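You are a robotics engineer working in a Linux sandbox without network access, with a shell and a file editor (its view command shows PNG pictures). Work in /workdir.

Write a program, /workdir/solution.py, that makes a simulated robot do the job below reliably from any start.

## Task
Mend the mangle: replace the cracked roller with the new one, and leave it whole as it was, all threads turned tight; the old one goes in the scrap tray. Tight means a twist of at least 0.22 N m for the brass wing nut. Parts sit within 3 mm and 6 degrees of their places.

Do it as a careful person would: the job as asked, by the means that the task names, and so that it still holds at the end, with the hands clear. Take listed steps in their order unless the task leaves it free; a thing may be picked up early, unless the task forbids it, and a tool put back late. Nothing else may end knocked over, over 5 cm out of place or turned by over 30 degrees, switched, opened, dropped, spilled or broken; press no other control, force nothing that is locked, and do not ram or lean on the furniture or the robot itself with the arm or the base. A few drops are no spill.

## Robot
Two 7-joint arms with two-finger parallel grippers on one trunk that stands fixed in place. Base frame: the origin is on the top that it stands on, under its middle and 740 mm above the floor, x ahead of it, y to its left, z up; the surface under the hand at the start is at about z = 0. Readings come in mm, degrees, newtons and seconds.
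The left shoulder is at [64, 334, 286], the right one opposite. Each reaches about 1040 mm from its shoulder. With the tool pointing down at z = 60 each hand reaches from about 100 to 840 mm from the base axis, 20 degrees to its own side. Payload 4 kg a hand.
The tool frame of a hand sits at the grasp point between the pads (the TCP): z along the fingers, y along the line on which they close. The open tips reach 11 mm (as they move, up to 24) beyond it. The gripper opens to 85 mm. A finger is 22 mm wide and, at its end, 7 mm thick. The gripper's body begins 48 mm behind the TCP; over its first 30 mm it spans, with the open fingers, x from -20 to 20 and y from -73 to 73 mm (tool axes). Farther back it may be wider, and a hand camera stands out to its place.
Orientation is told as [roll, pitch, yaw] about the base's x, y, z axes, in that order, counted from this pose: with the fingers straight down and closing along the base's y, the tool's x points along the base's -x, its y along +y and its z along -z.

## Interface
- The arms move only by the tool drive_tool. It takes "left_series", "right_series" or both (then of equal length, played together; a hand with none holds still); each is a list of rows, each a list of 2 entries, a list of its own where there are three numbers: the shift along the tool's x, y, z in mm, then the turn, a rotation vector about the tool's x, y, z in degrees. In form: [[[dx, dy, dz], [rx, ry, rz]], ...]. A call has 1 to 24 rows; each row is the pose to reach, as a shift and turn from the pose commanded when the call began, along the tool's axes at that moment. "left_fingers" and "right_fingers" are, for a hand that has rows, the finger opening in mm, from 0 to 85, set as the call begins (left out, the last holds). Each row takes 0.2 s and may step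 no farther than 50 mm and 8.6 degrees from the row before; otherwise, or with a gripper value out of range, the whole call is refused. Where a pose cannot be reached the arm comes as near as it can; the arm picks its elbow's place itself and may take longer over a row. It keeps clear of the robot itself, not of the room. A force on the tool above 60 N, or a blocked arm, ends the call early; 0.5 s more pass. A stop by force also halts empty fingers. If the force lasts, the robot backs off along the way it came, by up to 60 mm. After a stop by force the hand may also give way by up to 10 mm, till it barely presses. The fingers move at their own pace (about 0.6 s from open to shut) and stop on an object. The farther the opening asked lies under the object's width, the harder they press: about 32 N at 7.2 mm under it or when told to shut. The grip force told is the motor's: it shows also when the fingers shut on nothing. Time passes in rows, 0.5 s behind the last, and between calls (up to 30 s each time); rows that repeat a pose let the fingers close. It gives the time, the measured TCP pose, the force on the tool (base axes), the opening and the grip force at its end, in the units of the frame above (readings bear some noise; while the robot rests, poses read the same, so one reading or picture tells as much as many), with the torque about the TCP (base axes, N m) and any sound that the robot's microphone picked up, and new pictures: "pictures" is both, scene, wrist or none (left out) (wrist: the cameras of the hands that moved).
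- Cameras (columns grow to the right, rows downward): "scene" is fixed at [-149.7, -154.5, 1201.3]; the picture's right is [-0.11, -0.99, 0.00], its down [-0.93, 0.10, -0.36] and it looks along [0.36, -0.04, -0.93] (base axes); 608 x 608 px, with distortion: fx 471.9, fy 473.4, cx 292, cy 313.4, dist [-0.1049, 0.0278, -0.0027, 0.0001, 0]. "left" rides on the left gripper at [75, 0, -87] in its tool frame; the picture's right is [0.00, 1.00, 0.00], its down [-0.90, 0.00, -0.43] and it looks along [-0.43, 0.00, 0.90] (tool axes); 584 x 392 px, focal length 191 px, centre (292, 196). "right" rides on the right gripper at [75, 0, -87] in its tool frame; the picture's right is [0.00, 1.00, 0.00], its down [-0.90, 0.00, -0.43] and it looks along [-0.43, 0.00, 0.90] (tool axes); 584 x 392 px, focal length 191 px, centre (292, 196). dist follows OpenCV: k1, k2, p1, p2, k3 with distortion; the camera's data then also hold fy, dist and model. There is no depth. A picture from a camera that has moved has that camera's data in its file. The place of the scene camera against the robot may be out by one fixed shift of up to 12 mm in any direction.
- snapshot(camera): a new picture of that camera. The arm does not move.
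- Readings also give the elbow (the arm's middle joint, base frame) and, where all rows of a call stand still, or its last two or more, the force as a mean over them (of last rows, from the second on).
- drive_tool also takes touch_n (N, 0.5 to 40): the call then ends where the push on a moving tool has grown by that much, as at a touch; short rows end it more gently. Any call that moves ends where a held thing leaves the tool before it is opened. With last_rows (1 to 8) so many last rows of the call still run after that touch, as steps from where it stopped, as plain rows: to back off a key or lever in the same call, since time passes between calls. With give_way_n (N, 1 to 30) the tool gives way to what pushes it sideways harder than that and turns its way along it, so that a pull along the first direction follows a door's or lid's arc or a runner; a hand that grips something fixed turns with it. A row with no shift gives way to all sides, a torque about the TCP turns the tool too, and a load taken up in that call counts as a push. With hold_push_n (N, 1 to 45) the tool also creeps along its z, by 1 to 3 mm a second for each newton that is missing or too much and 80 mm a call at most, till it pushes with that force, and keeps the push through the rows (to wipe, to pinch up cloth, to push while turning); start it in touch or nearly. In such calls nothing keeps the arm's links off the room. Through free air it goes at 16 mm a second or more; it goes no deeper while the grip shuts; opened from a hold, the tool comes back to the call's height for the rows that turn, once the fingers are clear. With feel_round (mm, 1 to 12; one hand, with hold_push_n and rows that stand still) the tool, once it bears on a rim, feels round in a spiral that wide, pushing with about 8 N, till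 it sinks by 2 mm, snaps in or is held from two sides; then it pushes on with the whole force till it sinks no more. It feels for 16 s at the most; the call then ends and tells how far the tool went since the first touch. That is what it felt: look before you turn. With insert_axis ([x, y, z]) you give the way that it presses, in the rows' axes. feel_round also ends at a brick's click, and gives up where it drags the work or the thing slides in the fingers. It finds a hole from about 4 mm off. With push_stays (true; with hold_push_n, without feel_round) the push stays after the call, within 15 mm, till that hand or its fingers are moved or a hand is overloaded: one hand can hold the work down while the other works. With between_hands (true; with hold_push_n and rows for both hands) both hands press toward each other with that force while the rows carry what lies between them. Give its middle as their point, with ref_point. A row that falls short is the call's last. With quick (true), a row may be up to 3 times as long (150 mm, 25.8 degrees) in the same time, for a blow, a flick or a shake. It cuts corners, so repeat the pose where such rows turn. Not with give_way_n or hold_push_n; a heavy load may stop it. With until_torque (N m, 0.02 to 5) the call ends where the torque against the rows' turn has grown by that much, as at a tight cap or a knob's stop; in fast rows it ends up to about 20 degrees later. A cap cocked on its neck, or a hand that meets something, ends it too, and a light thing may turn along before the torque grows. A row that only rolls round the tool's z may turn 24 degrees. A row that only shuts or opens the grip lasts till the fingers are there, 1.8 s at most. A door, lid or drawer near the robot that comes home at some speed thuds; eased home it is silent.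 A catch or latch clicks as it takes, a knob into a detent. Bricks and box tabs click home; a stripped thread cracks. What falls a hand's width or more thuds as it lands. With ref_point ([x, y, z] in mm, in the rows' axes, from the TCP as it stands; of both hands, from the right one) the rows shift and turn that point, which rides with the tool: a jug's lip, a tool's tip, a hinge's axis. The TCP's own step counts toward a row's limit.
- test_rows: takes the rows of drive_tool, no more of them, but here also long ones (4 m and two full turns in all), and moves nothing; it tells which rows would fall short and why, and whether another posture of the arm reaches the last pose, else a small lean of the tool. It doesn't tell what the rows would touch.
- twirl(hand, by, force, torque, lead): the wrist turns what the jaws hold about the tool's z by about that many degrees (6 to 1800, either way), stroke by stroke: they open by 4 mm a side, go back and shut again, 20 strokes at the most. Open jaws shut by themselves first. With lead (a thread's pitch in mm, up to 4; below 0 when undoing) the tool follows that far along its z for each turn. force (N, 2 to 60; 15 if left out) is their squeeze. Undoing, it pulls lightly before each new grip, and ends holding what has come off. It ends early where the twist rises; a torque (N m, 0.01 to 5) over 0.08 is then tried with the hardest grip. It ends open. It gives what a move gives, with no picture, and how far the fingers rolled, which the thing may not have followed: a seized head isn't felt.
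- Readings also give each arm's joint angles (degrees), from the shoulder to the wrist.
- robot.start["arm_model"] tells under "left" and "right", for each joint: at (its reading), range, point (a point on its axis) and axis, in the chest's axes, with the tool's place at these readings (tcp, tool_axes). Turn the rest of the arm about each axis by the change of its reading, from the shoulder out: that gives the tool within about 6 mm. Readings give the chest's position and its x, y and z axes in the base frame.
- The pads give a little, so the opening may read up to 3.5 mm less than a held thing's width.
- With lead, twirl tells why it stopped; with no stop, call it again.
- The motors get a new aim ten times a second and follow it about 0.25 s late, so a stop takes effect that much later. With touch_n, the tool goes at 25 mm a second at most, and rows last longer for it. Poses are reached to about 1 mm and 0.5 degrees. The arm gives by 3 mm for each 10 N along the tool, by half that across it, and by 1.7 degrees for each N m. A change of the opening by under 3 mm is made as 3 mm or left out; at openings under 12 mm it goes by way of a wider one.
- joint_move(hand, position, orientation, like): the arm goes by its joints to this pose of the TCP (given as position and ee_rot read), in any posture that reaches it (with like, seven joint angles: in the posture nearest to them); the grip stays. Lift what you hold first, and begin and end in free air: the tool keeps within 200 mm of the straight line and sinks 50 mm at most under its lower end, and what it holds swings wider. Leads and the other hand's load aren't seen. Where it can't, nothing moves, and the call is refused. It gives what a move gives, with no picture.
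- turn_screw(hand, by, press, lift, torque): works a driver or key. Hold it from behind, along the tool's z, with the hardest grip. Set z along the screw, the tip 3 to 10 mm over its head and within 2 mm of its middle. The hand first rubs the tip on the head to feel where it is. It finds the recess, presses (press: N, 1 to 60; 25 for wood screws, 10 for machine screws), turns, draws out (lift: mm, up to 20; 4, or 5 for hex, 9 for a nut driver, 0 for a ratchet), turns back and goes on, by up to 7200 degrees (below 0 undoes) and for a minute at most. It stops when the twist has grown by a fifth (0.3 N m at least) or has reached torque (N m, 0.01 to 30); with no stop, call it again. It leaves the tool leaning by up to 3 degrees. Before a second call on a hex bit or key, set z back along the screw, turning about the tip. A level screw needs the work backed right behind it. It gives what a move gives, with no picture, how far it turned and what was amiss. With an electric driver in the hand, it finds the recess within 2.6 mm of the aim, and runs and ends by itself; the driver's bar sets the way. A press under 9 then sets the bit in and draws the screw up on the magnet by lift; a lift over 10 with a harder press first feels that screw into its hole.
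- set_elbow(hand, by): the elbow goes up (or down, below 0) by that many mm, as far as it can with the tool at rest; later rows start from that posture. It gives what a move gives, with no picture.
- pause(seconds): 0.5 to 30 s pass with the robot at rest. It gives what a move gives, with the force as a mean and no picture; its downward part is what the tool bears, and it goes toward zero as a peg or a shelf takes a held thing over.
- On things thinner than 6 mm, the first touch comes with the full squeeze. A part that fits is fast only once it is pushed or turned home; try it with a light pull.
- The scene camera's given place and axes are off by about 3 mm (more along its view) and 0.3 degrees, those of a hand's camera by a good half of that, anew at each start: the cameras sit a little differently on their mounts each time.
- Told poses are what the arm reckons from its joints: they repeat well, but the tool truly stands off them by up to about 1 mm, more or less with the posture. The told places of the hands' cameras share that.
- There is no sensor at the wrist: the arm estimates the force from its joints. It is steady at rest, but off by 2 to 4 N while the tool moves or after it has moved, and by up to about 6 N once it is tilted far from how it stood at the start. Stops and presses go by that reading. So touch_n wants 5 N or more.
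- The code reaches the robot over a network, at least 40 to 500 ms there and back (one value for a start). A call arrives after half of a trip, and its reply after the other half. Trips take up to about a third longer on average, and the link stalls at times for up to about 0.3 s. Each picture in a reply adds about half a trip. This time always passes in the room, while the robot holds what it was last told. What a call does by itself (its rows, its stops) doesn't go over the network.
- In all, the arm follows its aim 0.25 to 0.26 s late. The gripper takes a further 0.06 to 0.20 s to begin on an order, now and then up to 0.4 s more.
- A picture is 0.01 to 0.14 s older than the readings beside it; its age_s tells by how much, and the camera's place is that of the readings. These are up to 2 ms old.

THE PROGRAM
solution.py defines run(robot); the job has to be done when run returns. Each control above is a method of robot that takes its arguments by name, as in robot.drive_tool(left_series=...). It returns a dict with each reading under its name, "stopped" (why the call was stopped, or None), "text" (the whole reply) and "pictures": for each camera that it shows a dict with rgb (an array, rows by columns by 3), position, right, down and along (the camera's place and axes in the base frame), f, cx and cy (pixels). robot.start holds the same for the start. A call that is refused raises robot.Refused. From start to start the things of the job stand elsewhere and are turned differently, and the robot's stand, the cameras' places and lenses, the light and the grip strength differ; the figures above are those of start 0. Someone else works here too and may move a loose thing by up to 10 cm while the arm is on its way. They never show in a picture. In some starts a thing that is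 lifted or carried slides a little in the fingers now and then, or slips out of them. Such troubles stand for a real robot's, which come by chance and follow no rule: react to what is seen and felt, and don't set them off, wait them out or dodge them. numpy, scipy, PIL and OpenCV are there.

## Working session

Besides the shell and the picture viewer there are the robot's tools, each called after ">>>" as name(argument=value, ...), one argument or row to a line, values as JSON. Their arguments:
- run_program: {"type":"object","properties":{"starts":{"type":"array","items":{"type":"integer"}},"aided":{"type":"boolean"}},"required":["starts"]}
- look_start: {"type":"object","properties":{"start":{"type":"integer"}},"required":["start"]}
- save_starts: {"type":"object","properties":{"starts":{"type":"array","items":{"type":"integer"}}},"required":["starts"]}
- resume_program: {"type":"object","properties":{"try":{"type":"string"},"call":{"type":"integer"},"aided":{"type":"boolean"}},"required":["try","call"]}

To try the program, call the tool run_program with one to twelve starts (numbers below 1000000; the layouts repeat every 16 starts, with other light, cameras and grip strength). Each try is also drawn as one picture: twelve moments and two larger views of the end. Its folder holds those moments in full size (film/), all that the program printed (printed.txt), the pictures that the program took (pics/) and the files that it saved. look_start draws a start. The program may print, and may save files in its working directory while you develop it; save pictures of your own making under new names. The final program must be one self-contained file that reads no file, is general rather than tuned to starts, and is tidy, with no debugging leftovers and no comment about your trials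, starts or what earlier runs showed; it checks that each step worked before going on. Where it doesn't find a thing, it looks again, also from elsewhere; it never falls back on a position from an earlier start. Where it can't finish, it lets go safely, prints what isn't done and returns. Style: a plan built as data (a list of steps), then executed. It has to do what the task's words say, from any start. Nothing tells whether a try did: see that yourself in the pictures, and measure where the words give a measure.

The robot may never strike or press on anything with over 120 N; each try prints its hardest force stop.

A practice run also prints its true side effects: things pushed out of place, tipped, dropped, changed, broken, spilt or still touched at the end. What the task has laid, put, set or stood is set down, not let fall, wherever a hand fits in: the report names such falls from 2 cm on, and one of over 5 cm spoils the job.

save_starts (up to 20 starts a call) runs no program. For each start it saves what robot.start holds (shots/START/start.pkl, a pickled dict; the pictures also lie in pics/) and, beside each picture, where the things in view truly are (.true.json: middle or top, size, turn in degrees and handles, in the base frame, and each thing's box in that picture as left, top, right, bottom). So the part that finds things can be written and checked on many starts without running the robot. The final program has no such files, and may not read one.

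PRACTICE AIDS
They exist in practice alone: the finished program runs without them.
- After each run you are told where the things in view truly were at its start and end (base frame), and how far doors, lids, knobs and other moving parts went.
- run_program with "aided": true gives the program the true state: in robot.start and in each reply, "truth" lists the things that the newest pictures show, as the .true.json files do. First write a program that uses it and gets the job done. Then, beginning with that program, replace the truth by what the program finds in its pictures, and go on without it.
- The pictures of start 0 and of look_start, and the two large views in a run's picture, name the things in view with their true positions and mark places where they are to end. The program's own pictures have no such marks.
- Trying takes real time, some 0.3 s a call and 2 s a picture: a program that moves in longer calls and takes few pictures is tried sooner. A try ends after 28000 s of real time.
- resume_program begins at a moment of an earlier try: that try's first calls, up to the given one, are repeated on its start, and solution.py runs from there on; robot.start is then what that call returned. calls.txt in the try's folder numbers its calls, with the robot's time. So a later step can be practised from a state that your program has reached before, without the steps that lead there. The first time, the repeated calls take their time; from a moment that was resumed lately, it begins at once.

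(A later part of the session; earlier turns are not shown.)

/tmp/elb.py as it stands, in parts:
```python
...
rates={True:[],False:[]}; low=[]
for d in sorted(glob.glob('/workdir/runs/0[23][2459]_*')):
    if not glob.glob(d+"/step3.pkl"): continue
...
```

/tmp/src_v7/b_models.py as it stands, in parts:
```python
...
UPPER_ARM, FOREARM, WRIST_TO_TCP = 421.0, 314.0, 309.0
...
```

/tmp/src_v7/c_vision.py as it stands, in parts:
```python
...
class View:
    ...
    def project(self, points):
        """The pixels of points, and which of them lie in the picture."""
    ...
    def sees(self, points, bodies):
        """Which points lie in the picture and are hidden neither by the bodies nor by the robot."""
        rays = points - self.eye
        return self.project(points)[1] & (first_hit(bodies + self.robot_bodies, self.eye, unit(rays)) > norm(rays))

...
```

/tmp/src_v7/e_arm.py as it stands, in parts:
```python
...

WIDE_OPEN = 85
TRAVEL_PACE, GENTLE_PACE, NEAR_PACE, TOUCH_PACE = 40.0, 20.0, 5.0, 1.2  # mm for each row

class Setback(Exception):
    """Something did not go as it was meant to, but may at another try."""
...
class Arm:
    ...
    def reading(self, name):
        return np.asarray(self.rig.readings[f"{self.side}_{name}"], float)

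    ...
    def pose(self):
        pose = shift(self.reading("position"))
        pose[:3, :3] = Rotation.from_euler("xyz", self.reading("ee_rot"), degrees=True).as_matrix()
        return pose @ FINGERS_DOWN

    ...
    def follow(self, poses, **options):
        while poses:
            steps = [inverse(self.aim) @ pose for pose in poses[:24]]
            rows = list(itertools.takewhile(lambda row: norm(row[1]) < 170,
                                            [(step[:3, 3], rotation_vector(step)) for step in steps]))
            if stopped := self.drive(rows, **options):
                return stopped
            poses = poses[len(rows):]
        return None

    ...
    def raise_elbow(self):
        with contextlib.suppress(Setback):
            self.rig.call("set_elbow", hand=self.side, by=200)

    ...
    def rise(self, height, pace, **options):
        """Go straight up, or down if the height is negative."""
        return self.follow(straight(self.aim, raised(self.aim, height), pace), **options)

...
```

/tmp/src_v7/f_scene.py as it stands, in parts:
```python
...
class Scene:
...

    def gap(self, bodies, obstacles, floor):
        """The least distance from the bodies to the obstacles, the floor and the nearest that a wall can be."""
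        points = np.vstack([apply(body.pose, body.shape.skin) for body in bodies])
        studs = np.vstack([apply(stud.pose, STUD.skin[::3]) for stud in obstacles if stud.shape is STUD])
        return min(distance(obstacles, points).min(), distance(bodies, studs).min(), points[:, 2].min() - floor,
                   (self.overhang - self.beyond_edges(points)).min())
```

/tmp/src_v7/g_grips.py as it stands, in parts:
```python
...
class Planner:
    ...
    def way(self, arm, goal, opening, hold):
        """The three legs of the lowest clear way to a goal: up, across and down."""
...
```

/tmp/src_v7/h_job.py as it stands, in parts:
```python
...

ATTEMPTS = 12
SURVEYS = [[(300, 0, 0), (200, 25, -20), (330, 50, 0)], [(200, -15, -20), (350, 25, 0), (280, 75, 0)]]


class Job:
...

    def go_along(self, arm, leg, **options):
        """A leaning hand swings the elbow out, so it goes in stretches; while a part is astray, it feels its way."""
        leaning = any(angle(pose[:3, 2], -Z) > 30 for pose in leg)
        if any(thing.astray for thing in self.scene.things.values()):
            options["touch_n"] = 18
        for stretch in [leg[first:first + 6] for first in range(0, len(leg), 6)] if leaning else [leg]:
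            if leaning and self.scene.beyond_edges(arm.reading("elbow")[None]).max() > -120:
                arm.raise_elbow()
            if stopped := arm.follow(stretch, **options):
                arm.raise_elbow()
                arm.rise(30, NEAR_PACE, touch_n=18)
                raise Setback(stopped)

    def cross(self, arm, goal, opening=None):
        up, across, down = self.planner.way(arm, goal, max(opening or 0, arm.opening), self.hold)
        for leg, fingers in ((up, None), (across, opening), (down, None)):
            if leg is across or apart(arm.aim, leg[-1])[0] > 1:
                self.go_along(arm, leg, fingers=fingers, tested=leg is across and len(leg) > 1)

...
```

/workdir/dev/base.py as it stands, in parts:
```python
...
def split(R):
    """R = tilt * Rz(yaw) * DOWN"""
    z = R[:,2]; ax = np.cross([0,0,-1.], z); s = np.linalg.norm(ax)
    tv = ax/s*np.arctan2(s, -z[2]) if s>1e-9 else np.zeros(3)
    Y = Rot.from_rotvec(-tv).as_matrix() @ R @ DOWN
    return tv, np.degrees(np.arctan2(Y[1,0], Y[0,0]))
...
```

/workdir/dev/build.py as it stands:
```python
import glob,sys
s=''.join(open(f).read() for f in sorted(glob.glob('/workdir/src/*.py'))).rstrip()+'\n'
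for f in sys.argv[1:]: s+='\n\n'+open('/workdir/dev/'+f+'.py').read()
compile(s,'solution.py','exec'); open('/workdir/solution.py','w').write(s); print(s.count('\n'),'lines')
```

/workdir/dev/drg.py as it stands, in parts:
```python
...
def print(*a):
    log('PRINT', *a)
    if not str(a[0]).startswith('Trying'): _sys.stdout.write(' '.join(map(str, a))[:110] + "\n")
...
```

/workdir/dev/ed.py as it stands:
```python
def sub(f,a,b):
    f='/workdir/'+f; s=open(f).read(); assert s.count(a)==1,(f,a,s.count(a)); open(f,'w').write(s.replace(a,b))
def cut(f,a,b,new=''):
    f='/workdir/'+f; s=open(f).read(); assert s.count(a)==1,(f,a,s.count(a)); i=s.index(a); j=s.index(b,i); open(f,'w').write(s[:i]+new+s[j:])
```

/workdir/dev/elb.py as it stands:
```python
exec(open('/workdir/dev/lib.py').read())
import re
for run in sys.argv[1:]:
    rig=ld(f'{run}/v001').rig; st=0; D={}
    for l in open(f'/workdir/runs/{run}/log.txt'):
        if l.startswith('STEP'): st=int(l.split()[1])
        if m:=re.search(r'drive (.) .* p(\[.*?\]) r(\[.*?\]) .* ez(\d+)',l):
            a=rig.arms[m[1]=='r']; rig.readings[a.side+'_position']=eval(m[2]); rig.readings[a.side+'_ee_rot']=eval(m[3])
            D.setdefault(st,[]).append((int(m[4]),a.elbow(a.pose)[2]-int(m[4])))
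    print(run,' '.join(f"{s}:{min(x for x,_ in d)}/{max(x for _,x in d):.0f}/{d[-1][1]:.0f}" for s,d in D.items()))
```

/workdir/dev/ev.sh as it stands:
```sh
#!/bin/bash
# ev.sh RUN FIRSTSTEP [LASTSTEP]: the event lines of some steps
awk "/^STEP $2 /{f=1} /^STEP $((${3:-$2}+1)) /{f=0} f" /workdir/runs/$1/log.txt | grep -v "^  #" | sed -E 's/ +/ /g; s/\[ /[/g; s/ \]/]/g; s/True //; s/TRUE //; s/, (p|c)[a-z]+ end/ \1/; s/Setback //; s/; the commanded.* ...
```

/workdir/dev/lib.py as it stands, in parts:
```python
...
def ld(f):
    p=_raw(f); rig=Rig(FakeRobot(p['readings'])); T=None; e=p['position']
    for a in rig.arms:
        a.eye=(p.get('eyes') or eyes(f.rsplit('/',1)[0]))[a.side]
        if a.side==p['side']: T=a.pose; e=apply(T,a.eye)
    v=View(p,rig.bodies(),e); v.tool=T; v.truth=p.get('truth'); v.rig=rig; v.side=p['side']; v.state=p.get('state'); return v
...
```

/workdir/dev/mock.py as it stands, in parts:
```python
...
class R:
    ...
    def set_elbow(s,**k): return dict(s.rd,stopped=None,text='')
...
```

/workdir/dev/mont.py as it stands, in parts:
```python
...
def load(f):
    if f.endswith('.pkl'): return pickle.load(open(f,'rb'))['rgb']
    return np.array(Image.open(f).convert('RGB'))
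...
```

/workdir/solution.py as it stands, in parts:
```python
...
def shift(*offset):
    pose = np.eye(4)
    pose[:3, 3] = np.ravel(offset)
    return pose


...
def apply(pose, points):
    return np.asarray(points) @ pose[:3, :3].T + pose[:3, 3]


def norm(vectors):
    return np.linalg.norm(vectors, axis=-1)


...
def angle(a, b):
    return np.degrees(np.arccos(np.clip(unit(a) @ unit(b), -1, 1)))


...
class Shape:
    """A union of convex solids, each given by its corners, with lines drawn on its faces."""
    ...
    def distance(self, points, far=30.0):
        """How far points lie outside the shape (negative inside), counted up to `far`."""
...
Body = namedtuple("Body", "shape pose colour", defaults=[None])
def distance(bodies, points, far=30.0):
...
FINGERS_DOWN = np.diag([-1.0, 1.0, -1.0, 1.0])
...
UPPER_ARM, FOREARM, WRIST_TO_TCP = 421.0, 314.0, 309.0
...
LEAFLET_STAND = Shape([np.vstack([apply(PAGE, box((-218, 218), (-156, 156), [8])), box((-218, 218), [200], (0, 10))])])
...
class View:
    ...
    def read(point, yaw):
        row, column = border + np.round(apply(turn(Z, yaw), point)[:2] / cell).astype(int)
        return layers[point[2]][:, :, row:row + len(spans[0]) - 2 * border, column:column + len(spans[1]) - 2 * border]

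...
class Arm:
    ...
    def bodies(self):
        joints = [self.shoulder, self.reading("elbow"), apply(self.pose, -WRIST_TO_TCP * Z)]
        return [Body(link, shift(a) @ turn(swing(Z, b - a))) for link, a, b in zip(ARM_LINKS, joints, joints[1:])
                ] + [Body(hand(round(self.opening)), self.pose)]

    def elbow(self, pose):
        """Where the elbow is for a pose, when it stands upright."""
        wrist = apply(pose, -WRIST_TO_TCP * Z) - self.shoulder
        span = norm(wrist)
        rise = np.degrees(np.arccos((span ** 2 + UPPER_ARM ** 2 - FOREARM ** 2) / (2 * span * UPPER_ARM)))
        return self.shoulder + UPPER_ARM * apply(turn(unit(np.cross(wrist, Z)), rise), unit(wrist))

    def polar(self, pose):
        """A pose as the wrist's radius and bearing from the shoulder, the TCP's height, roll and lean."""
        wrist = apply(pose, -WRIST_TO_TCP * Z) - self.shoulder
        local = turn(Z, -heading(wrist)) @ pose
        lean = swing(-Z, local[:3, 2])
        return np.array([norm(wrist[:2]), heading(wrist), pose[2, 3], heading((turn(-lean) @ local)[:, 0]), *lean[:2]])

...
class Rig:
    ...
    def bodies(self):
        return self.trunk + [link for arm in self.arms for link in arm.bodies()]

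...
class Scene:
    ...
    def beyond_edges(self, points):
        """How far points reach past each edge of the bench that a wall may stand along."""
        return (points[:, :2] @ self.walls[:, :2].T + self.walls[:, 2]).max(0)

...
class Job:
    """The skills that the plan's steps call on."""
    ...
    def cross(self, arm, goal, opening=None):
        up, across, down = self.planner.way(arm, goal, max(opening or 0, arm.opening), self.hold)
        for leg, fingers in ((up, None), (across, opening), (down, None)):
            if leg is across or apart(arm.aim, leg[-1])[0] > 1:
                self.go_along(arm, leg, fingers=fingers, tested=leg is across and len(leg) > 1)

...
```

```bash
cd /workdir; cat > /tmp/elb2.py <<'EOF'
import re,glob,pickle,sys
exec(open('/workdir/solution.py').read())
np.set_printoptions(precision=1,suppress=True,linewidth=200)
rows=[]; ups=[]
for d in sorted(glob.glob('/workdir/runs/03[24]_*')):
    D=pickle.load(open(d+'/step3.pkl','rb')); P=pickle.load(open(d+'/v001.pkl','rb'))
    class R: start=P['readings']
    j=Job(R); S=j.scene; S.mangle,S.walls=D['mangle'],D['walls']
    for n,p in D['poses'].items(): S.things[n].pose=p
    S.clutter=[Body(LEAFLET_STAND if c is None else Shape([c]),p,col) for c,p,col in D['clutter']]
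    B=S.bodies(); last={}
    for l in open(d+'/log.txt'):
        m=re.match(r'  #(\d+) (\w+) ([lr]) (\S+) n(\d+) t\S+ p(\S+) r(\S+) .* q(\[\S+\]) ez(\d+)',l)
        if not m: continue
        a=j.rig.arms[m[3]=='r']; q=np.radians(eval(m[8])); b=a.bearing_sign*q[0]
        e=a.shoulder+421*np.array([np.sin(q[1])*np.cos(b),np.sin(q[1])*np.sin(b),np.cos(q[1])])
        T=shift(eval(m[6])); T[:3,:3]=Rotation.from_euler('xyz',eval(m[7]),degrees=True).as_matrix(); T=T@FINGERS_DOWN
        w=apply(T,-WRIST_TO_TCP*Z); lean=angle(T[:3,2],-Z); u=a.elbow(T)
        sway=norm(e-u)*np.sign(np.cross(w-a.shoulder,e-a.shoulder)[2])
        pts=np.vstack([np.linspace(a.shoulder,e,8)[3:],np.linspace(e,w,6)[:3]])
        now=(sway,lean,a.polar(T),-S.beyond_edges(e[None]).max(),distance(B,pts,400.).min())
        if m[3] in last:
            o=last[m[3]]; dp=now[2]-o[2]
            if m[2]=='drive': rows.append((max(lean,o[1])>30,m[4].startswith('go_along'),'034' in d,abs(sway-o[0]),norm(dp[3:]),abs(dp[1]),int(m[5]),abs(sway),*now[3:],abs(o[0]),'twist' in m[4]))
            if m[2]=='set_e': ups.append((abs(o[0]),abs(sway),lean))
        last[m[3]]=now
r=np.array(rows,float); np.save('/tmp/elb.npy',r); u=np.array(ups)
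print('raise: n',len(u),'after pct',np.percentile(u[:,1],[50,90,100])); print(u[np.argsort(-u[:,1])[:6]].T)
for L in (0,1):
    g=r[(r[:,0]==L)&(r[:,1]==1)]
    for lo,hi in ((1,3),(4,6),(7,9),(10,12),(13,18),(19,24)):
        k=g[(g[:,6]>=lo)&(g[:,6]<=hi)]
        if len(k): print('lean',L,'rows',lo,hi,len(k),'dsway',np.percentile(k[:,3],[50,90,99,100]))
g=r[(r[:,0]==0)&(r[:,1]==1)]; print(np.linalg.lstsq(g[:,4:6],g[:,3],rcond=None)[0])
t=r[r[:,11]==1]; print('twist sway',np.percentile(t[:,7],[50,90,99,100]),'room',t[:,8].min(),t[:,9].min())
g=r[(r[:,2]==1)&(r[:,1]==1)]
for th in (150,200,250): print(th,'per run',((g[:,7]>80)&(g[:,8]<th)).sum()/12,((g[:,7]>80)&(g[:,9]<th)).sum()/12,(g[:,7]>th).sum()/12,len(g)/12)
for lo in (0,100,150,200,250,300,350): k=r[(r[:,7]>lo)&(r[:,7]<lo+50+50*(lo==0))]; print(lo,len(k),k[:,9].min().round(),end=' | ')
EOF
python /tmp/elb2.py
```

```text
raise: n 256 after pct [ 51.4 102.1 316.3]
[[316.2 315.3 467.3 267.1 281.5 251.9]
 [316.3 315.3 311.  261.9 209.7 202.9]
 [  0.3   0.1  59.9   0.1   0.1   0.2]]
lean 0 rows 1 3 1440 dsway [  3.8  26.6 101.5 148.9]
lean 0 rows 4 6 1267 dsway [ 15.   81.3 207.5 262.1]
lean 0 rows 7 9 477 dsway [ 23.1  96.4 182.7 256.8]
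lean 0 rows 10 12 249 dsway [ 53.7 130.1 246.7 298.2]
lean 0 rows 13 18 580 dsway [ 62.  171.1 294.  345.6]
lean 0 rows 19 24 645 dsway [ 63.9 191.1 349.1 561.6]
lean 1 rows 1 3 72 dsway [ 4.6 20.9 67.9 82.1]
lean 1 rows 4 6 154 dsway [ 33.8 109.2 196.4 388.4]
lean 1 rows 7 9 6 dsway [36.5 67.5 82.7 84.4]
lean 1 rows 10 12 3 dsway [32.2 40.8 42.7 42.9]
lean 1 rows 13 18 1 dsway [29.8 29.8 29.8 29.8]
lean 1 rows 19 24 6 dsway [ 81.2 179.9 254.4 262.7]
[0.7 0.8]
twist sway [172.9 351.2 482.  505.5] room 155.53260908093068 158.7146283952221
150 per run 2.75 3.8333333333333335 61.25 196.0
200 per run 7.166666666666667 35.916666666666664 40.333333333333336 196.0
250 per run 18.833333333333332 89.83333333333333 30.25 196.0
0 6803 123.0 | 100 1617 133.0 | 150 1412 104.0 | 200 1045 60.0 | 250 1008 121.0 | 300 570 116.0 | 350 331 86.0 | 
```

```bash
cd /workdir; cat > solution.py <<'EOF'
def run(robot):
    s = robot.start
    print({k[6:]: v for k, v in s.items() if k.startswith("right")}, s["stopped"])
    print([l for l in s["text"].split("\n") if "leant" in l])
    for by in (200, 200, -60):
        s = robot.set_elbow(hand="right", by=by)
        print(s["right_elbow"], s["right_joint angles"])
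EOF
```

```text
(no output)
```

>>> resume_program(
  try="035_start59",
  call=717,
)

```text
start 59: the program ran to its end; ended at 1500 s after 3 calls; force stops 0; side effects: mangle wing1 is still touched; picture: runs/036_start59/film.png
truly, at the start (base frame, mm): new roller middle [333.0, 287.0, 23.0], turned -93.0 degrees; pressure bar middle [245.0, 150.0, 186.0], turned -90.0 degrees; bearing block middle [245.0, 281.0, 137.0], turned 90.0 degrees; coil spring middle [245.0, 291.0, 163.0], turned -90.0 degrees; bearing block middle [245.0, 19.0, 137.0], turned -90.0 degrees; coil spring middle [245.0, 9.0, 163.0], turned -90.0 degrees; brass wing nut middle [245.0, 291.0, 204.0], turned -90.0 degrees; brass wing nut middle [245.0, 9.0, 204.0], turned -90.0 degrees; cracked roller middle [245.0, 150.0, 126.0], turned -90.0 degrees; table mangle crank middle [245.0, 117.0, 74.0], turned to 0.0 degrees (shut 0.0, open 360.0); mangle leaflet middle [480.0, 493.0, 133.0], turned -92.0 degrees
truly, at the end (base frame, mm): new roller middle [244.0, 150.0, 126.0], turned -90.0 degrees; pressure bar middle [244.0, 150.0, 186.0], turned -90.0 degrees; bearing block middle [244.0, 280.0, 137.0], turned 90.0 degrees; coil spring middle [245.0, 292.0, 163.0], turned -156.0 degrees; bearing block middle [245.0, 19.0, 137.0], turned -91.0 degrees; coil spring middle [244.0, 8.0, 163.0], turned 53.0 degrees; brass wing nut middle [481.0, 178.0, 7.0], turned -22.0 degrees; brass wing nut middle [409.0, -48.0, 85.0], turned -5.0 degrees; cracked roller middle [170.0, -209.0, 26.0], turned 0.0 degrees; table mangle crank middle [245.0, 117.0, 74.0], turned to 0.0 degrees (shut 0.0, open 360.0); scrubbing brush middle [540.0, -270.0, 21.0], turned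 -75.0 degrees; scrap tray middle [170.0, -210.0, 14.0], turned -90.0 degrees; tall cup middle [560.0, -430.0, 48.0], turned 90.0 degrees
truly, parts that move: table mangle crank turns from 0 (shut) to 360 (open) degrees: 0 at the start, 0 to 0 on the way, 0 at the end
{'position': [409.3, -59.5, 97.7], 'ee_rot': [-23.4, 44.0, -127.1], 'wrist_force': [-0.9, 0.2, -0.8], 'ft_torque': [-0.22, -0.23, -0.14], 'grip_width': 40.6, 'grasp_force': 38.2, 'joint angles': [-6.7, 41.5, -18.2, 128.5, -89.9, 35.6, 142.8], 'elbow': [335.1, -368.0, 602.2], 'hand out of reach, approached as far as the arm can': 'row 1'} None
[]
[329.9, -330.1, 608.1] [1.1, 40.1, -7.4, 128.8, -91.0, 42.7, 142.6]
[329.9, -330.1, 608.1] [1.1, 40.1, -7.5, 128.8, -91.0, 42.7, 142.6]
[351.0, -484.0, 547.1] [-26.6, 52.2, -48.1, 127.8, -82.9, 11.9, 139.7]
```

>>> resume_program(
  try="035_start59",
  call=719,
)

```text
start 59: the program ran to its end; ended at 1509 s after 3 calls; force stops 0; side effects: mangle wing1 is still touched; picture: runs/037_start59/film.png
truly, at the start (base frame, mm): new roller middle [333.0, 287.0, 23.0], turned -93.0 degrees; pressure bar middle [245.0, 150.0, 186.0], turned -90.0 degrees; bearing block middle [245.0, 281.0, 137.0], turned 90.0 degrees; coil spring middle [245.0, 291.0, 163.0], turned -90.0 degrees; bearing block middle [245.0, 19.0, 137.0], turned -90.0 degrees; coil spring middle [245.0, 9.0, 163.0], turned -90.0 degrees; brass wing nut middle [245.0, 291.0, 204.0], turned -90.0 degrees; brass wing nut middle [245.0, 9.0, 204.0], turned -90.0 degrees; cracked roller middle [245.0, 150.0, 126.0], turned -90.0 degrees; table mangle crank middle [245.0, 117.0, 74.0], turned to 0.0 degrees (shut 0.0, open 360.0); mangle leaflet middle [480.0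, 493.0, 133.0], turned -92.0 degrees
truly, at the end (base frame, mm): new roller middle [244.0, 150.0, 126.0], turned -90.0 degrees; pressure bar middle [244.0, 150.0, 186.0], turned -90.0 degrees; bearing block middle [244.0, 280.0, 137.0], turned 90.0 degrees; coil spring middle [245.0, 292.0, 163.0], turned -156.0 degrees; bearing block middle [245.0, 19.0, 137.0], turned -91.0 degrees; coil spring middle [244.0, 8.0, 163.0], turned 53.0 degrees; brass wing nut middle [481.0, 178.0, 7.0], turned -22.0 degrees; brass wing nut middle [409.0, -51.0, 88.0], turned 1.0 degrees; cracked roller middle [170.0, -209.0, 26.0], turned 0.0 degrees; table mangle crank middle [245.0, 117.0, 74.0], turned to 0.0 degrees (shut 0.0, open 360.0); scrubbing brush middle [540.0, -270.0, 21.0], turned -75.0 degrees; scrap tray middle [170.0, -210.0, 14.0], turned -90.0 degrees; tall cup middle [560.0, -430.0, 48.0], turned 90.0 degrees
truly, parts that move: table mangle crank turns from 0 (shut) to 360 (open) degrees: 0 at the start, 0 to 0 on the way, 0 at the end
{'position': [405.3, -64.2, 98.3], 'ee_rot': [1.0, 60.7, -103.8], 'wrist_force': [-1.6, -1.4, -0.7], 'ft_torque': [0.08, -0.28, -0.13], 'grip_width': 40.6, 'grasp_force': 38.2, 'joint angles': [-44.1, 84.6, -71.8, 137.2, -30.6, -21.5, 123.7], 'elbow': [354.1, -628.0, 331.2], "joints allow a turn about the tool's z of": [340.0, -160.0]} stopped in row 4 (right hand): the arm was blocked (upper arm on something outside); the commanded pose is now the measured one
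['the right upper arm leant on something, up to 43 N']
[375.9, -467.1, 527.1] [-22.4, 55.5, -31.6, 137.8, 61.8, -39.5, 22.5]
[379.1, -397.0, 552.9] [-10.9, 50.9, -15.6, 138.2, 67.5, -51.8, 14.3]
[373.0, -515.2, 496.8] [-29.4, 60.4, -42.0, 137.6, 54.1, -31.0, 32.2]
```

```bash
cd /workdir; cp /tmp/sol_final_035.py solution.py
```

```text
(no output)
```

```bash
cd /workdir; cat > /tmp/elb3.py <<'EOF'
import re,glob,numpy as np
D=[];T=[]
for f in glob.glob('/workdir/runs/03[24]_*/log.txt'):
    last={}
    for l in open(f):
        m=re.match(r'  #(\d+) (\w+) ([lr]) (\S+) n(\d+) t(\S+) p(\S+) r(\S+) .* q(\[\S+\]) ez(\d+)',l)
        if not m: continue
        v=np.array(eval(m[7])+eval(m[8])+[float(m[6]),int(m[10])])
        if m[2]=='set_e':
            d=v-last[m[3]]; d[3:6]=(d[3:6]+180)%360-180; D.append(d)
        last[m[3]]=v
D=np.array(D); np.set_printoptions(precision=1,suppress=True)
k=D[D[:,7]>20]; print(len(D),len(k)); print(np.percentile(abs(k),[50,90,100],axis=0))
EOF
python /tmp/elb3.py; grep -h "^LOWER" runs/034_*/log.txt | python -c "
import sys,re,numpy as np
a=np.array([[float(x) for x in re.findall(r'-?\d+\.\d*',l)] for l in sys.stdin]); print(len(a),np.percentile(np.hypot(a[:,1],a[:,2]),[50,90,99,100]))"
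```

```text
256 78
[[  0.2   0.2   0.2   0.1   0.1   0.1   2.2  45. ]
 [  0.5   0.4   0.6   0.2   0.2   0.2   3.   57. ]
 [  1.2   1.2   1.2   0.4   0.3   0.4   3.5 194. ]]
201 [0.5        0.86023253 2.22036033 4.08166633]
```

```bash
cd /workdir; cat > /tmp/ed6.py <<'EOF'
exec(open('/workdir/dev/ed.py').read())
cut('src/h_job.py','    def go_along(','    def cross(','''    def mind_elbow(self, arm, most):
        """The elbow drifts aside as the hand moves; stand it up again, and the sooner the nearer it is to a wall."""
        elbow = arm.reading("elbow")
        if norm(elbow - arm.elbow(arm.pose)) > np.clip(self.scene.from_walls(elbow), LITTLE_SWAY, most):
            arm.raise_elbow()

    def go_along(self, arm, leg, **options):
        """Go in short stretches with a leaning hand or beside a wall; while a part is astray, feel the way."""
        leaning = any(angle(pose[:3, 2], -Z) > 30 for pose in leg)
        walled = self.scene.from_walls(arm.shoulder) < UPPER_ARM
        rows, sway = (2, LITTLE_SWAY) if leaning else (8 if walled else MOST_ROWS, MUCH_SWAY)
        if any(thing.astray for thing in self.scene.things.values()):
            options["touch_n"] = 18
        self.mind_elbow(arm, sway)
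        for first in range(0, len(leg), rows):
            if stopped := arm.follow(leg[first:first + rows], **options):
                arm.raise_elbow()
                arm.rise(30, NEAR_PACE, touch_n=18)
                raise Setback(stopped)
            self.mind_elbow(arm, sway)

''')
sub('src/h_job.py','ATTEMPTS = 12\n','ATTEMPTS = 12\nLITTLE_SWAY, MUCH_SWAY = 100.0, 240.0  # how far an elbow may drift from standing upright\n')
sub('src/e_arm.py','WIDE_OPEN = 85\n','WIDE_OPEN, MOST_ROWS = 85, 24\n')
sub('src/e_arm.py','poses[:24]','poses[:MOST_ROWS]')
sub('src/f_scene.py','    def gap(self, bodies, obstacles, floor):','''    def from_walls(self, point):
        return -self.beyond_edges(point[None]).max()

    def gap(self, bodies, obstacles, floor):''')
EOF
python /tmp/ed6.py; grep -n "set_elbow\|raise_elbow" src/*.py; python dev/build.py && python dev/lint.py; python dev/build.py hook spy && ( (timeout 500 python dev/mock.py 11 2>&1 | tail -3) & (timeout 550 python dev/mock.py 3 0.02 2>&1 | tail -3); wait )
```

```text
src/e_arm.py:151:    def raise_elbow(self):
src/e_arm.py:153:            self.rig.call("set_elbow", hand=self.side, by=200)
src/e_arm.py:159:        self.raise_elbow()
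src/e_arm.py:203:            self.raise_elbow()
src/h_job.py:111:            arm.raise_elbow()
src/h_job.py:123:                arm.raise_elbow()
src/h_job.py:162:            self.arm.raise_elbow()
1883 lines
unused attr __doc__
unused local look_again {'view'}
1982 lines
The mangle is mended.
535 calls 1128 s
Trying again with the new roller: left the tool
The mangle is mended.
568 calls 1193 s
```

```bash
cd /workdir; python dev/build.py hook spy stress
```

```text
2004 lines
```

>>> run_program(
  starts=[2,11,18,27,34,43,8,0],
  aided=true,
)

```text
start 2: the program ran to its end; ended at 2020 s after 1122 calls; force stops 0; side effects: none; picture: runs/038_start2/film.png
truly, at the start (base frame, mm): new roller middle [81.0, 142.0, 23.0], turned -153.0 degrees; pressure bar middle [245.0, 150.0, 186.0], turned -90.0 degrees; bearing block middle [245.0, 281.0, 137.0], turned 90.0 degrees; bearing block middle [245.0, 20.0, 137.0], turned -90.0 degrees; brass wing nut middle [245.0, 291.0, 204.0], turned -90.0 degrees; brass wing nut middle [245.0, 9.0, 204.0], turned -90.0 degrees; cracked roller middle [245.0, 150.0, 126.0], turned -90.0 degrees; mangle scrap top [170.0, -210.0, 4.0], turned -90.0 degrees; table mangle crank middle [245.0, 118.0, 74.0], turned to 0.0 degrees (shut 0.0, open 360.0)
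truly, at the end (base frame, mm): new roller middle [245.0, 150.0, 126.0], turned -90.0 degrees; pressure bar middle [245.0, 149.0, 186.0], turned -90.0 degrees; bearing block middle [244.0, 281.0, 137.0], turned 89.0 degrees; bearing block middle [245.0, 20.0, 137.0], turned -90.0 degrees; coil spring middle [245.0, 8.0, 163.0], turned 8.0 degrees; brass wing nut middle [245.0, 291.0, 204.0], turned -118.0 degrees; brass wing nut middle [245.0, 9.0, 204.0], turned 154.0 degrees; cracked roller middle [169.0, -213.0, 26.0], turned 0.0 degrees; mangle scrap top [170.0, -210.0, 4.0], turned -90.0 degrees
truly, parts that move: table mangle crank turns from 0 (shut) to 360 (open) degrees: 0 at the start, 0 to 0 on the way, 0 at the end
The mangle is mended. drops 5

start 11: the program ran to its end; ended at 1352 s after 553 calls; force stops 0; side effects: none; picture: runs/038_start11/film.png
truly, at the start (base frame, mm): new roller middle [333.0, 287.0, 23.0], turned -93.0 degrees; pressure bar middle [245.0, 150.0, 186.0], turned -90.0 degrees; bearing block middle [245.0, 281.0, 137.0], turned 90.0 degrees; coil spring middle [245.0, 291.0, 163.0], turned -90.0 degrees; bearing block middle [245.0, 19.0, 137.0], turned -90.0 degrees; coil spring middle [245.0, 9.0, 163.0], turned -90.0 degrees; brass wing nut middle [245.0, 291.0, 204.0], turned -90.0 degrees; brass wing nut middle [245.0, 9.0, 204.0], turned -90.0 degrees; cracked roller middle [245.0, 150.0, 126.0], turned -90.0 degrees; mangle scrap top [170.0, -210.0, 4.0], turned -90.0 degrees; table mangle crank middle [245.0, 117.0, 74.0], turned to 0.0 degrees (shut 0.0, open 360.0)
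truly, at the end (base frame, mm): new roller middle [333.0, 287.0, 23.0], turned -93.0 degrees; pressure bar middle [129.0, 629.0, 8.0], turned 30.0 degrees; bearing block middle [456.0, 294.0, 14.0], turned 97.0 degrees; coil spring middle [490.0, 89.0, 10.0], turned 28.0 degrees; bearing block middle [245.0, 19.0, 137.0], turned -90.0 degrees; coil spring middle [349.0, 112.0, 10.0], turned -168.0 degrees; brass wing nut middle [389.0, 195.0, 8.0], turned 177.0 degrees; brass wing nut middle [390.0, -91.0, 11.0], turned -120.0 degrees; cracked roller middle [245.0, 150.0, 126.0], turned -90.0 degrees; mangle scrap top [170.0, -210.0, 4.0], turned -90.0 degrees
truly, parts that move: table mangle crank turns from 0 (shut) to 360 (open) degrees: 0 at the start, 0 to 0 on the way, 0 at the end
Stopped: the block, plain end is nowhere to be seen. Not done: take off the block, plain end; take off the blo drops 2

start 18: the program ran to its end; ended at 1282 s after 591 calls; force stops 0; side effects: mangle block1 on the floor; picture: runs/038_start18/film.png
truly, at the start (base frame, mm): new roller middle [81.0, 142.0, 23.0], turned -153.0 degrees; pressure bar middle [245.0, 150.0, 186.0], turned -90.0 degrees; bearing block middle [245.0, 281.0, 137.0], turned 90.0 degrees; coil spring middle [245.0, 291.0, 163.0], turned -90.0 degrees; bearing block middle [245.0, 19.0, 137.0], turned -90.0 degrees; coil spring middle [245.0, 9.0, 163.0], turned -90.0 degrees; brass wing nut middle [245.0, 291.0, 204.0], turned -90.0 degrees; brass wing nut middle [245.0, 9.0, 204.0], turned -90.0 degrees; cracked roller middle [245.0, 150.0, 126.0], turned -90.0 degrees; table mangle crank middle [245.0, 117.0, 74.0], turned to 0.0 degrees (shut 0.0, open 360.0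); mangle leaflet middle [492.0, 529.0, 133.0], turned -88.0 degrees; scrubbing brush middle [540.0, -270.0, 21.0], turned -75.0 degrees
truly, at the end (base frame, mm): new roller middle [81.0, 142.0, 23.0], turned -153.0 degrees; pressure bar middle [491.0, 49.0, 8.0], turned -90.0 degrees; bearing block middle [252.0, 630.0, 11.0], turned 150.0 degrees; coil spring middle [410.0, 109.0, 15.0], turned -90.0 degrees; coil spring middle [390.0, -90.0, 15.0], turned -178.0 degrees; brass wing nut middle [431.0, 190.0, 11.0], turned -90.0 degrees; brass wing nut middle [410.0, 9.0, 11.0], turned -120.0 degrees; cracked roller middle [245.0, 150.0, 126.0], turned -90.0 degrees; mangle scrap top [170.0, -210.0, 4.0], turned -90.0 degrees
truly, parts that move: table mangle crank turns from 0 (shut) to 360 (open) degrees: 0 at the start, 0 to 0 on the way, 0 at the end
Stopped: the block, crank end is nowhere to be seen. Not done: take off the block, crank end; lay the cracked  drops 1

start 27: the program ran to its end; ended at 2020 s after 1132 calls; force stops 0; side effects: none; picture: runs/038_start27/film.png
truly, at the start (base frame, mm): new roller middle [333.0, 287.0, 23.0], turned -93.0 degrees; pressure bar middle [245.0, 150.0, 186.0], turned -90.0 degrees; bearing block middle [245.0, 281.0, 137.0], turned 90.0 degrees; coil spring middle [245.0, 291.0, 163.0], turned -90.0 degrees; bearing block middle [245.0, 19.0, 137.0], turned -90.0 degrees; brass wing nut middle [245.0, 291.0, 204.0], turned -90.0 degrees; brass wing nut middle [245.0, 9.0, 204.0], turned -90.0 degrees; cracked roller middle [245.0, 150.0, 126.0], turned -90.0 degrees; mangle scrap top [170.0, -210.0, 4.0], turned -90.0 degrees; table mangle crank middle [245.0, 117.0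, 74.0], turned to 0.0 degrees (shut 0.0, open 360.0); mangle leaflet middle [480.0, 493.0, 133.0], turned -92.0 degrees
truly, at the end (base frame, mm): new roller middle [244.0, 150.0, 126.0], turned 90.0 degrees; pressure bar middle [245.0, 150.0, 186.0], turned -90.0 degrees; bearing block middle [245.0, 280.0, 137.0], turned 90.0 degrees; coil spring middle [245.0, 291.0, 163.0], turned 23.0 degrees; bearing block middle [245.0, 19.0, 137.0], turned -90.0 degrees; coil spring middle [244.0, 9.0, 163.0], turned 31.0 degrees; brass wing nut middle [245.0, 291.0, 204.0], turned 86.0 degrees; brass wing nut middle [245.0, 9.0, 204.0], turned 110.0 degrees; cracked roller middle [169.0, -208.0, 26.0], turned 0.0 degrees; mangle scrap top [170.0, -210.0, 4.0], turned -90.0 degrees
truly, parts that move: table mangle crank turns from 0 (shut) to 360 (open) degrees: 0 at the start, 0 to 0 on the way, 0 at the end
The mangle is mended. drops 5

start 34: the program ran to its end; ended at 1464 s after 625 calls; force stops 0; side effects: front brush was pushed out of place; picture: runs/038_start34/film.png
truly, at the start (base frame, mm): new roller middle [81.0, 142.0, 23.0], turned -153.0 degrees; pressure bar middle [245.0, 150.0, 186.0], turned -90.0 degrees; bearing block middle [245.0, 281.0, 137.0], turned 90.0 degrees; coil spring middle [245.0, 291.0, 163.0], turned -90.0 degrees; bearing block middle [245.0, 20.0, 137.0], turned -90.0 degrees; coil spring middle [245.0, 9.0, 163.0], turned -90.0 degrees; brass wing nut middle [245.0, 291.0, 204.0], turned -90.0 degrees; brass wing nut middle [245.0, 9.0, 204.0], turned -90.0 degrees; cracked roller middle [245.0, 150.0, 126.0], turned -90.0 degrees; mangle scrap top [170.0, -210.0, 4.0], turned -90.0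 degrees; mangle leaflet middle [492.0, 529.0, 133.0], turned -88.0 degrees; roller rest middle [205.0, 475.0, 6.0], turned -90.0 degrees; table mangle crank middle [245.0, 118.0, 74.0], turned to 0.0 degrees (shut 0.0, open 360.0)
truly, at the end (base frame, mm): new roller middle [81.0, 142.0, 23.0], turned -153.0 degrees; pressure bar middle [469.0, 49.0, 8.0], turned -90.0 degrees; bearing block middle [323.0, 548.0, 16.0], turned -35.0 degrees; coil spring middle [251.0, 609.0, 15.0], turned -31.0 degrees; bearing block middle [581.0, -290.0, 16.0], turned -48.0 degrees; coil spring middle [570.0, 34.0, 15.0], turned -167.0 degrees; brass wing nut middle [352.0, 260.0, 11.0], turned 17.0 degrees; brass wing nut middle [389.0, -92.0, 11.0], turned -120.0 degrees; cracked roller middle [245.0, 150.0, 126.0], turned -90.0 degrees; mangle scrap top [170.0, -210.0, 4.0], turned -90.0 degrees
truly, parts that move: table mangle crank turns from 0 (shut) to 360 (open) degrees: 0 at the start, 0 to 0 on the way, -0 at the end
Stopped: the block, crank end is nowhere to be seen. Not done: take off the block, crank end; lay the cracked  drops 4

start 43: the program ran to its end; ended at 1732 s after 941 calls; force stops 0; side effects: none; picture: runs/038_start43/film.png
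truly, at the start (base frame, mm): new roller middle [333.0, 287.0, 23.0], turned -93.0 degrees; pressure bar middle [245.0, 150.0, 186.0], turned -90.0 degrees; bearing block middle [245.0, 281.0, 137.0], turned 90.0 degrees; bearing block middle [245.0, 19.0, 137.0], turned -90.0 degrees; brass wing nut middle [245.0, 291.0, 204.0], turned -90.0 degrees; brass wing nut middle [245.0, 9.0, 204.0], turned -90.0 degrees; cracked roller middle [245.0, 150.0, 126.0], turned -90.0 degrees; mangle scrap top [170.0, -210.0, 4.0], turned -90.0 degrees; table mangle crank middle [245.0, 117.0, 74.0], turned to 0.0 degrees (shut 0.0, open 360.0); mangle leaflet middle [480.0, 493.0, 133.0], turned -92.0 degrees
truly, at the end (base frame, mm): new roller middle [245.0, 149.0, 126.0], turned 90.0 degrees; pressure bar middle [246.0, 149.0, 186.0], turned -90.0 degrees; bearing block middle [245.0, 280.0, 137.0], turned 89.0 degrees; bearing block middle [244.0, 19.0, 137.0], turned -91.0 degrees; coil spring middle [244.0, 8.0, 163.0], turned 29.0 degrees; brass wing nut middle [245.0, 291.0, 204.0], turned 86.0 degrees; brass wing nut middle [245.0, 9.0, 204.0], turned -21.0 degrees; cracked roller middle [170.0, -209.0, 26.0], turned 0.0 degrees; mangle scrap top [170.0, -210.0, 4.0], turned -90.0 degrees
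truly, parts that move: table mangle crank turns from 0 (shut) to 360 (open) degrees: 0 at the start, 0 to 0 on the way, 0 at the end
The mangle is mended. drops 2

start 8: the program ran to its end; ended at 2244 s after 1310 calls; force stops 0; side effects: none; picture: runs/038_start8/film.png
truly, at the start (base frame, mm): new roller middle [209.0, -36.0, 23.0], turned -173.0 degrees; pressure bar middle [195.0, -250.0, 186.0], turned -90.0 degrees; bearing block middle [195.0, -119.0, 137.0], turned 90.0 degrees; coil spring middle [195.0, -109.0, 163.0], turned -90.0 degrees; bearing block middle [195.0, -380.0, 137.0], turned -90.0 degrees; brass wing nut middle [195.0, -109.0, 204.0], turned -90.0 degrees; brass wing nut middle [195.0, -391.0, 204.0], turned -90.0 degrees; cracked roller middle [195.0, -250.0, 126.0], turned -90.0 degrees; mangle scrap top [120.0, -610.0, 4.0], turned -90.0 degrees; mangle leaflet middle [415.0, 220.0, 133.0], turned -89.0 degrees; table mangle crank middle [195.0, -282.0, 74.0], turned to 0.0 degrees (shut 0.0, open 360.0)
truly, at the end (base frame, mm): new roller middle [195.0, -251.0, 126.0], turned 90.0 degrees; pressure bar middle [196.0, -250.0, 186.0], turned -90.0 degrees; bearing block middle [194.0, -381.0, 137.0], turned -89.0 degrees; brass wing nut middle [195.0, -109.0, 204.0], turned -165.0 degrees; brass wing nut middle [195.0, -391.0, 204.0], turned -132.0 degrees; cracked roller middle [120.0, -609.0, 26.0], turned -180.0 degrees; mangle scrap top [120.0, -610.0, 4.0], turned -90.0 degrees; mangle leaflet middle [415.0, 220.0, 133.0], turned -89.0 degrees; table mangle crank middle [195.0, -282.0, 74.0], turned to 0.0 degrees (shut 0.0, open 360.0)
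truly, parts that move: table mangle crank turns from 0 (shut) to 360 (open) degrees: 0 at the start, 0 to 0 on the way, 0 at the end
The mangle is mended. drops 5

start 0: the program ran to its end; ended at 754 s after 349 calls; force stops 0; side effects: none; picture: runs/038_start0/film.png
truly, at the start (base frame, mm): new roller middle [237.0, -59.0, 23.0], turned -178.0 degrees; pressure bar middle [245.0, -250.0, 186.0], turned -90.0 degrees; bearing block middle [245.0, -119.0, 137.0], turned 90.0 degrees; bearing block middle [245.0, -380.0, 137.0], turned -90.0 degrees; brass wing nut middle [245.0, -109.0, 204.0], turned -90.0 degrees; brass wing nut middle [245.0, -391.0, 204.0], turned -90.0 degrees; cracked roller middle [245.0, -250.0, 126.0], turned -90.0 degrees; mangle scrap top [170.0, -610.0, 4.0], turned -90.0 degrees; mangle leaflet middle [476.0, 173.0, 133.0], turned -90.0 degrees; table mangle crank middle [245.0, -282.0, 74.0], turned to 0.0 degrees (shut 0.0, open 360.0)
truly, at the end (base frame, mm): new roller middle [237.0, -65.0, 22.0], turned -178.0 degrees; pressure bar middle [245.0, -250.0, 186.0], turned -90.0 degrees; bearing block middle [245.0, -119.0, 137.0], turned 90.0 degrees; bearing block middle [245.0, -380.0, 137.0], turned -90.0 degrees; brass wing nut middle [163.0, 39.0, 13.0], turned -4.0 degrees; brass wing nut middle [245.0, -391.0, 204.0], turned -90.0 degrees; cracked roller middle [245.0, -250.0, 126.0], turned -90.0 degrees; mangle scrap top [170.0, -610.0, 4.0], turned -90.0 degrees
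truly, parts that move: table mangle crank turns from 0 (shut) to 360 (open) degrees: 0 at the start, 0 to 0 on the way, 0 at the end
Stopped: the wing nut, plain end is nowhere to be seen. Not done: take off the wing nut, plain end; take off t drops 1
```

```bash
cd /workdir; cp /tmp/sol_final_035.py solution.py; grep -c "leant" runs/038_*/log.txt; grep -c "set_e" runs/038_*/log.txt | cut -d: -f2 | xargs; grep -c " joint " runs/038_*/log.txt | cut -d: -f2 | xargs; sed -i 's#runs/0\[23\]\[2459\]_\*#runs/038_*#' /tmp/elb.py; python /tmp/elb.py | cut -c1-130
```

```text
runs/038_start0/log.txt:0
runs/038_start11/log.txt:0
runs/038_start18/log.txt:0
runs/038_start2/log.txt:0
runs/038_start27/log.txt:0
runs/038_start34/log.txt:0
runs/038_start43/log.txt:0
runs/038_start8/log.txt:0
12 23 16 26 26 20 23 30
0 3 1 5 2 2 3 2
/038_start0 (223, 1, '3', 'fingers<find', 98) (999,)
038_start11 (96, 1, '460', 'go_along<cro', 423) (999,)
038_start18 (152, 0, '20', 'swing_to<loo', 16) (999,)
/038_start2 (95, 0, '747', 'go_along<cro', 126) (104, 1, '849', 'rise<lower<p', 68)
038_start27 (141, 0, '20', 'swing_to<loo', 30) (155, 1, '1019', 'rise<lower<p', 21)
038_start34 (98, 0, '464', 'go_along<cro', 191) (999,)
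038_start43 (142, 1, '378', 'rise<lower<p', 157) (106, 1, '812', 'rise<lower<p', 234)
/038_start8 (171, 1, '961', 'go_along<cro', 341) (128, 0, '701', 'fingers<shut', 90)
True 265 [ 13.  32.  66. 114.] [(64, '8_start8', '735', '2'), (70, '_start43', '798', '2'), (87, '_start43', '800', '2'), (114, '8
False 3806 [ 7. 32. 45. 49.] [(47, '_start18', '176', '8'), (47, '_start43', '193', '8'), (49, '_start43', '528', '3'), (49, '_sta
```

```bash
cd /workdir; sed -n 30,80p dev/lib.py | cut -c1-230; bash dev/ev.sh 038_start0 3 | tail -14 | cut -c1-100
```

```text
    if run not in _EYES:
        _EYES[run]={}
        for i in (1,2):
            p=_raw(f'{run}/v00{i}'); rig=Rig(FakeRobot(p['readings'])); rig.picture=lambda c:p
            a=[a for a in rig.arms if a.side==p['side']][0]; a.fingers=lambda o:0; a.find_eye(); _EYES[run][a.side]=a.eye
    return _EYES[run]
def ld(f):
    p=_raw(f); rig=Rig(FakeRobot(p['readings'])); T=None; e=p['position']
    for a in rig.arms:
        a.eye=(p.get('eyes') or eyes(f.rsplit('/',1)[0]))[a.side]
        if a.side==p['side']: T=a.pose; e=apply(T,a.eye)
    v=View(p,rig.bodies(),e); v.tool=T; v.truth=p.get('truth'); v.rig=rig; v.side=p['side']; v.state=p.get('state'); return v
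def scene_of(v):
    S=Scene(v.rig.trunk); S.mangle=v.state['mangle']
    for n,p in v.state['poses'].items(): S.things[n].pose=p
    return S
def true_of(v,thing):
    key={'cracked roller':'cracked','scrap tray':'scrap','roller rest':'rest'}.get(thing.name,thing.name.split(',')[0])
    c=apply(thing.pose,thing.kind.shape.centre); L=[t for t in v.truth or [] if key in t['name'] and 'goal' not in t['name']]
    if not L: return ''
    t=min(L,key=lambda t:norm(t.get('centre',t.get('top'))-c))
    return f"err {c-t.get('centre',t.get('top'))} yaw {t.get('yaw')} tilt {t.get('tilt')}"
def job_at(run,step,pic):
    v=ld(f'{run}/{pic}'); j=Job(FakeRobot(v.rig.readings)); d=pickle.load(open(f'/workdir/runs/{run}/step{step}.pkl','rb'))
    S=j.scene; S.walls,S.bare,S.top=d['walls'],d['bare'],d['top']; S.mangle=v.state['mangle']
    for n,p in v.state['poses'].items(): S.things[n].pose=p
    S.clutter=[Body(LEAFLET_STAND if c is None else Shape([c]),p,col) for c,p,col in d['clutter']]
    j.arm=next((a for a in j.rig.arms if a.side==v.side),None); return j
def plot(j,extra=(),out=None,k=0.7):
    S=j.scene; im=np.full((int(800*k),int(1700*k),3),255,np.uint8)
    f=lambda p:np.column_stack([(850-p[:,1])*k,(650-p[:,0])*k]).round().astype(np.int32)
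    for m,c in ((S.top,(230,230,230)),(S.bare,(200,230,200))):
        for q in f(S.cells[m]): cv2.rectangle(im,tuple(map(int,q-4)),tuple(map(int,q+4)),c,-1)
    for B,c in ((S.bodies()+j.rig.trunk,(0,0,0)),(extra,(255,0,0))):
        for b in B:
            for h in b.shape.hulls: cv2.polylines(im,[cv2.convexHull(f(apply(b.pose,h.points)))],True,c,1)
    if out: cv2.imwrite(out,im[...,::-1])
    return im
import re
def last_pic(run, call):
    L=[(int(a),b) for a,b in re.findall(r'#(\d+) PIC (v\d+)',open(f'/workdir/runs/{run}/log.txt').read()) if int(a)<=call]; return L[-1][1]
def parked(j,run,step):
    d=pickle.load(open(f'/workdir/runs/{run}/step{step}.pkl','rb'))
    for a,Pp in zip(j.rig.arms,d['parked']): a.parked=[b._replace(pose=p) for b,p in zip(a.parked,Pp)]
ID wing nut p False q0.0 max0.11 n22 [170. -37.4 0.] yaw 129.6 tilt 0.0 err [7. -76.4 -2.5] yaw -4.0
ID wing nut p False q0.0 max0.12 n22 [170. -37.4 0.] yaw 129.6 tilt 0.0 err [7. -76.4 -2.5] yaw -4.0
ID wing nut p False q0.06 max0.17 n22 [170. -37.4 0.] yaw 129.6 tilt 0.0 err [7. -76.4 -2.5] yaw -4.
ID wing nut p False q0.0 max0.1 n22 [170. -37.4 0.] yaw 129.6 tilt 0.0 err [7. -76.4 -2.5] yaw -4.0 
ID wing nut p False q0.05 max0.09 n17 [170. -37.4 0.] yaw 129.6 tilt 0.0 err [7. -76.4 -2.5] yaw -4.
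ID wing nut p False q0.12 max0.18 n22 [170. -37.4 0.] yaw 129.6 tilt 0.0 err [7. -76.4 -2.5] yaw -4.
ID wing nut p False q0.04 max0.18 n22 [170. -37.4 0.] yaw 129.6 tilt 0.0 err [7. -76.4 -2.5] yaw -4.
ID wing nut p q0.0 max0.37 n22 [259.1 -181.2 142.2] yaw 87.6 tilt 90.0 err [24.5 209.3 -61.8] yaw -9
ID wing nut p False q0.11 max0.25 n22 [259.1 -181.2 142.2] yaw 87.6 tilt 90.0 err [106.5 -220.7 129.
ID wing nut p False q0.0 max0.1 n22 [259.1 -181.2 142.2] yaw 87.6 tilt 90.0 err [24.5 209.3 -61.8] y
ID wing nut p False q0.0 max0.12 n22 [259.1 -181.2 142.2] yaw 87.6 tilt 90.0 err [106.5 -220.7 129.2
ID wing nut p False q0.08 max0.22 n22 [259.1 -181.2 142.2] yaw 87.6 tilt 90.0 err [106.5 -220.7 129.
!! locate: Lost the wing nut p is nowhere to be seen
PRINT Stopped: the wing nut p is nowhere to be seen. Not done: take off the wing nut, plain end; tak
```

```bash
cd /workdir; cat >> dev/lib.py <<'EOF'
def pics_after(run,word='DROP'):
    s=open(f'/workdir/runs/{run}/log.txt').read(); return re.findall(r'PIC (v\d+)',s[s.rindex(word):])
def nearest_pics(run,P,n=3):
    L=[]
    for p in pics_after(run):
        v=ld(f'{run}/{p}')
        if v.sees(np.array([P],float),[])[0]: L.append((norm(v.eye-P),p,v))
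    return sorted(L,key=lambda a:a[0])[:n]
def crop_at(v,P,half=50,s=3):
    c=v.project(np.array([P],float))[0][0]; return cv2.resize(cv2.getRectSubPix(v.rgb,(2*half,2*half),tuple(map(float,c))),None,fx=s,fy=s,interpolation=cv2.INTER_CUBIC)
EOF
cat > /tmp/lost.py <<'EOF'
exec(open('/workdir/dev/lib.py').read())
rows=[]
for run,P in (('038_start0',[163,39,13]),('038_start11',[456,294,14]),('038_start34',[581,-290,16])):
    L=nearest_pics(run,P); print(run,pics_after(run)[:7],[(round(d),p) for d,p,v in L]); rows.append(np.hstack([crop_at(v,P) for d,p,v in L]))
cv2.imwrite('/tmp/o.png',np.vstack(rows)[...,::-1])
EOF
python /tmp/lost.py
```

```text
038_start0 ['v016', 'v017', 'v018', 'v019', 'v020', 'v021', 'v022'] [(218, 'v016'), (245, 'v017'), (295, 'v062')]
038_start11 ['v043', 'v044', 'v045', 'v046', 'v047', 'v048', 'v049'] [(200, 'v051'), (200, 'v043'), (202, 'v083')]
038_start34 ['v055', 'v056', 'v057', 'v058', 'v059', 'v060', 'v061'] [(251, 'v101'), (281, 'v102'), (337, 'v062')]
```

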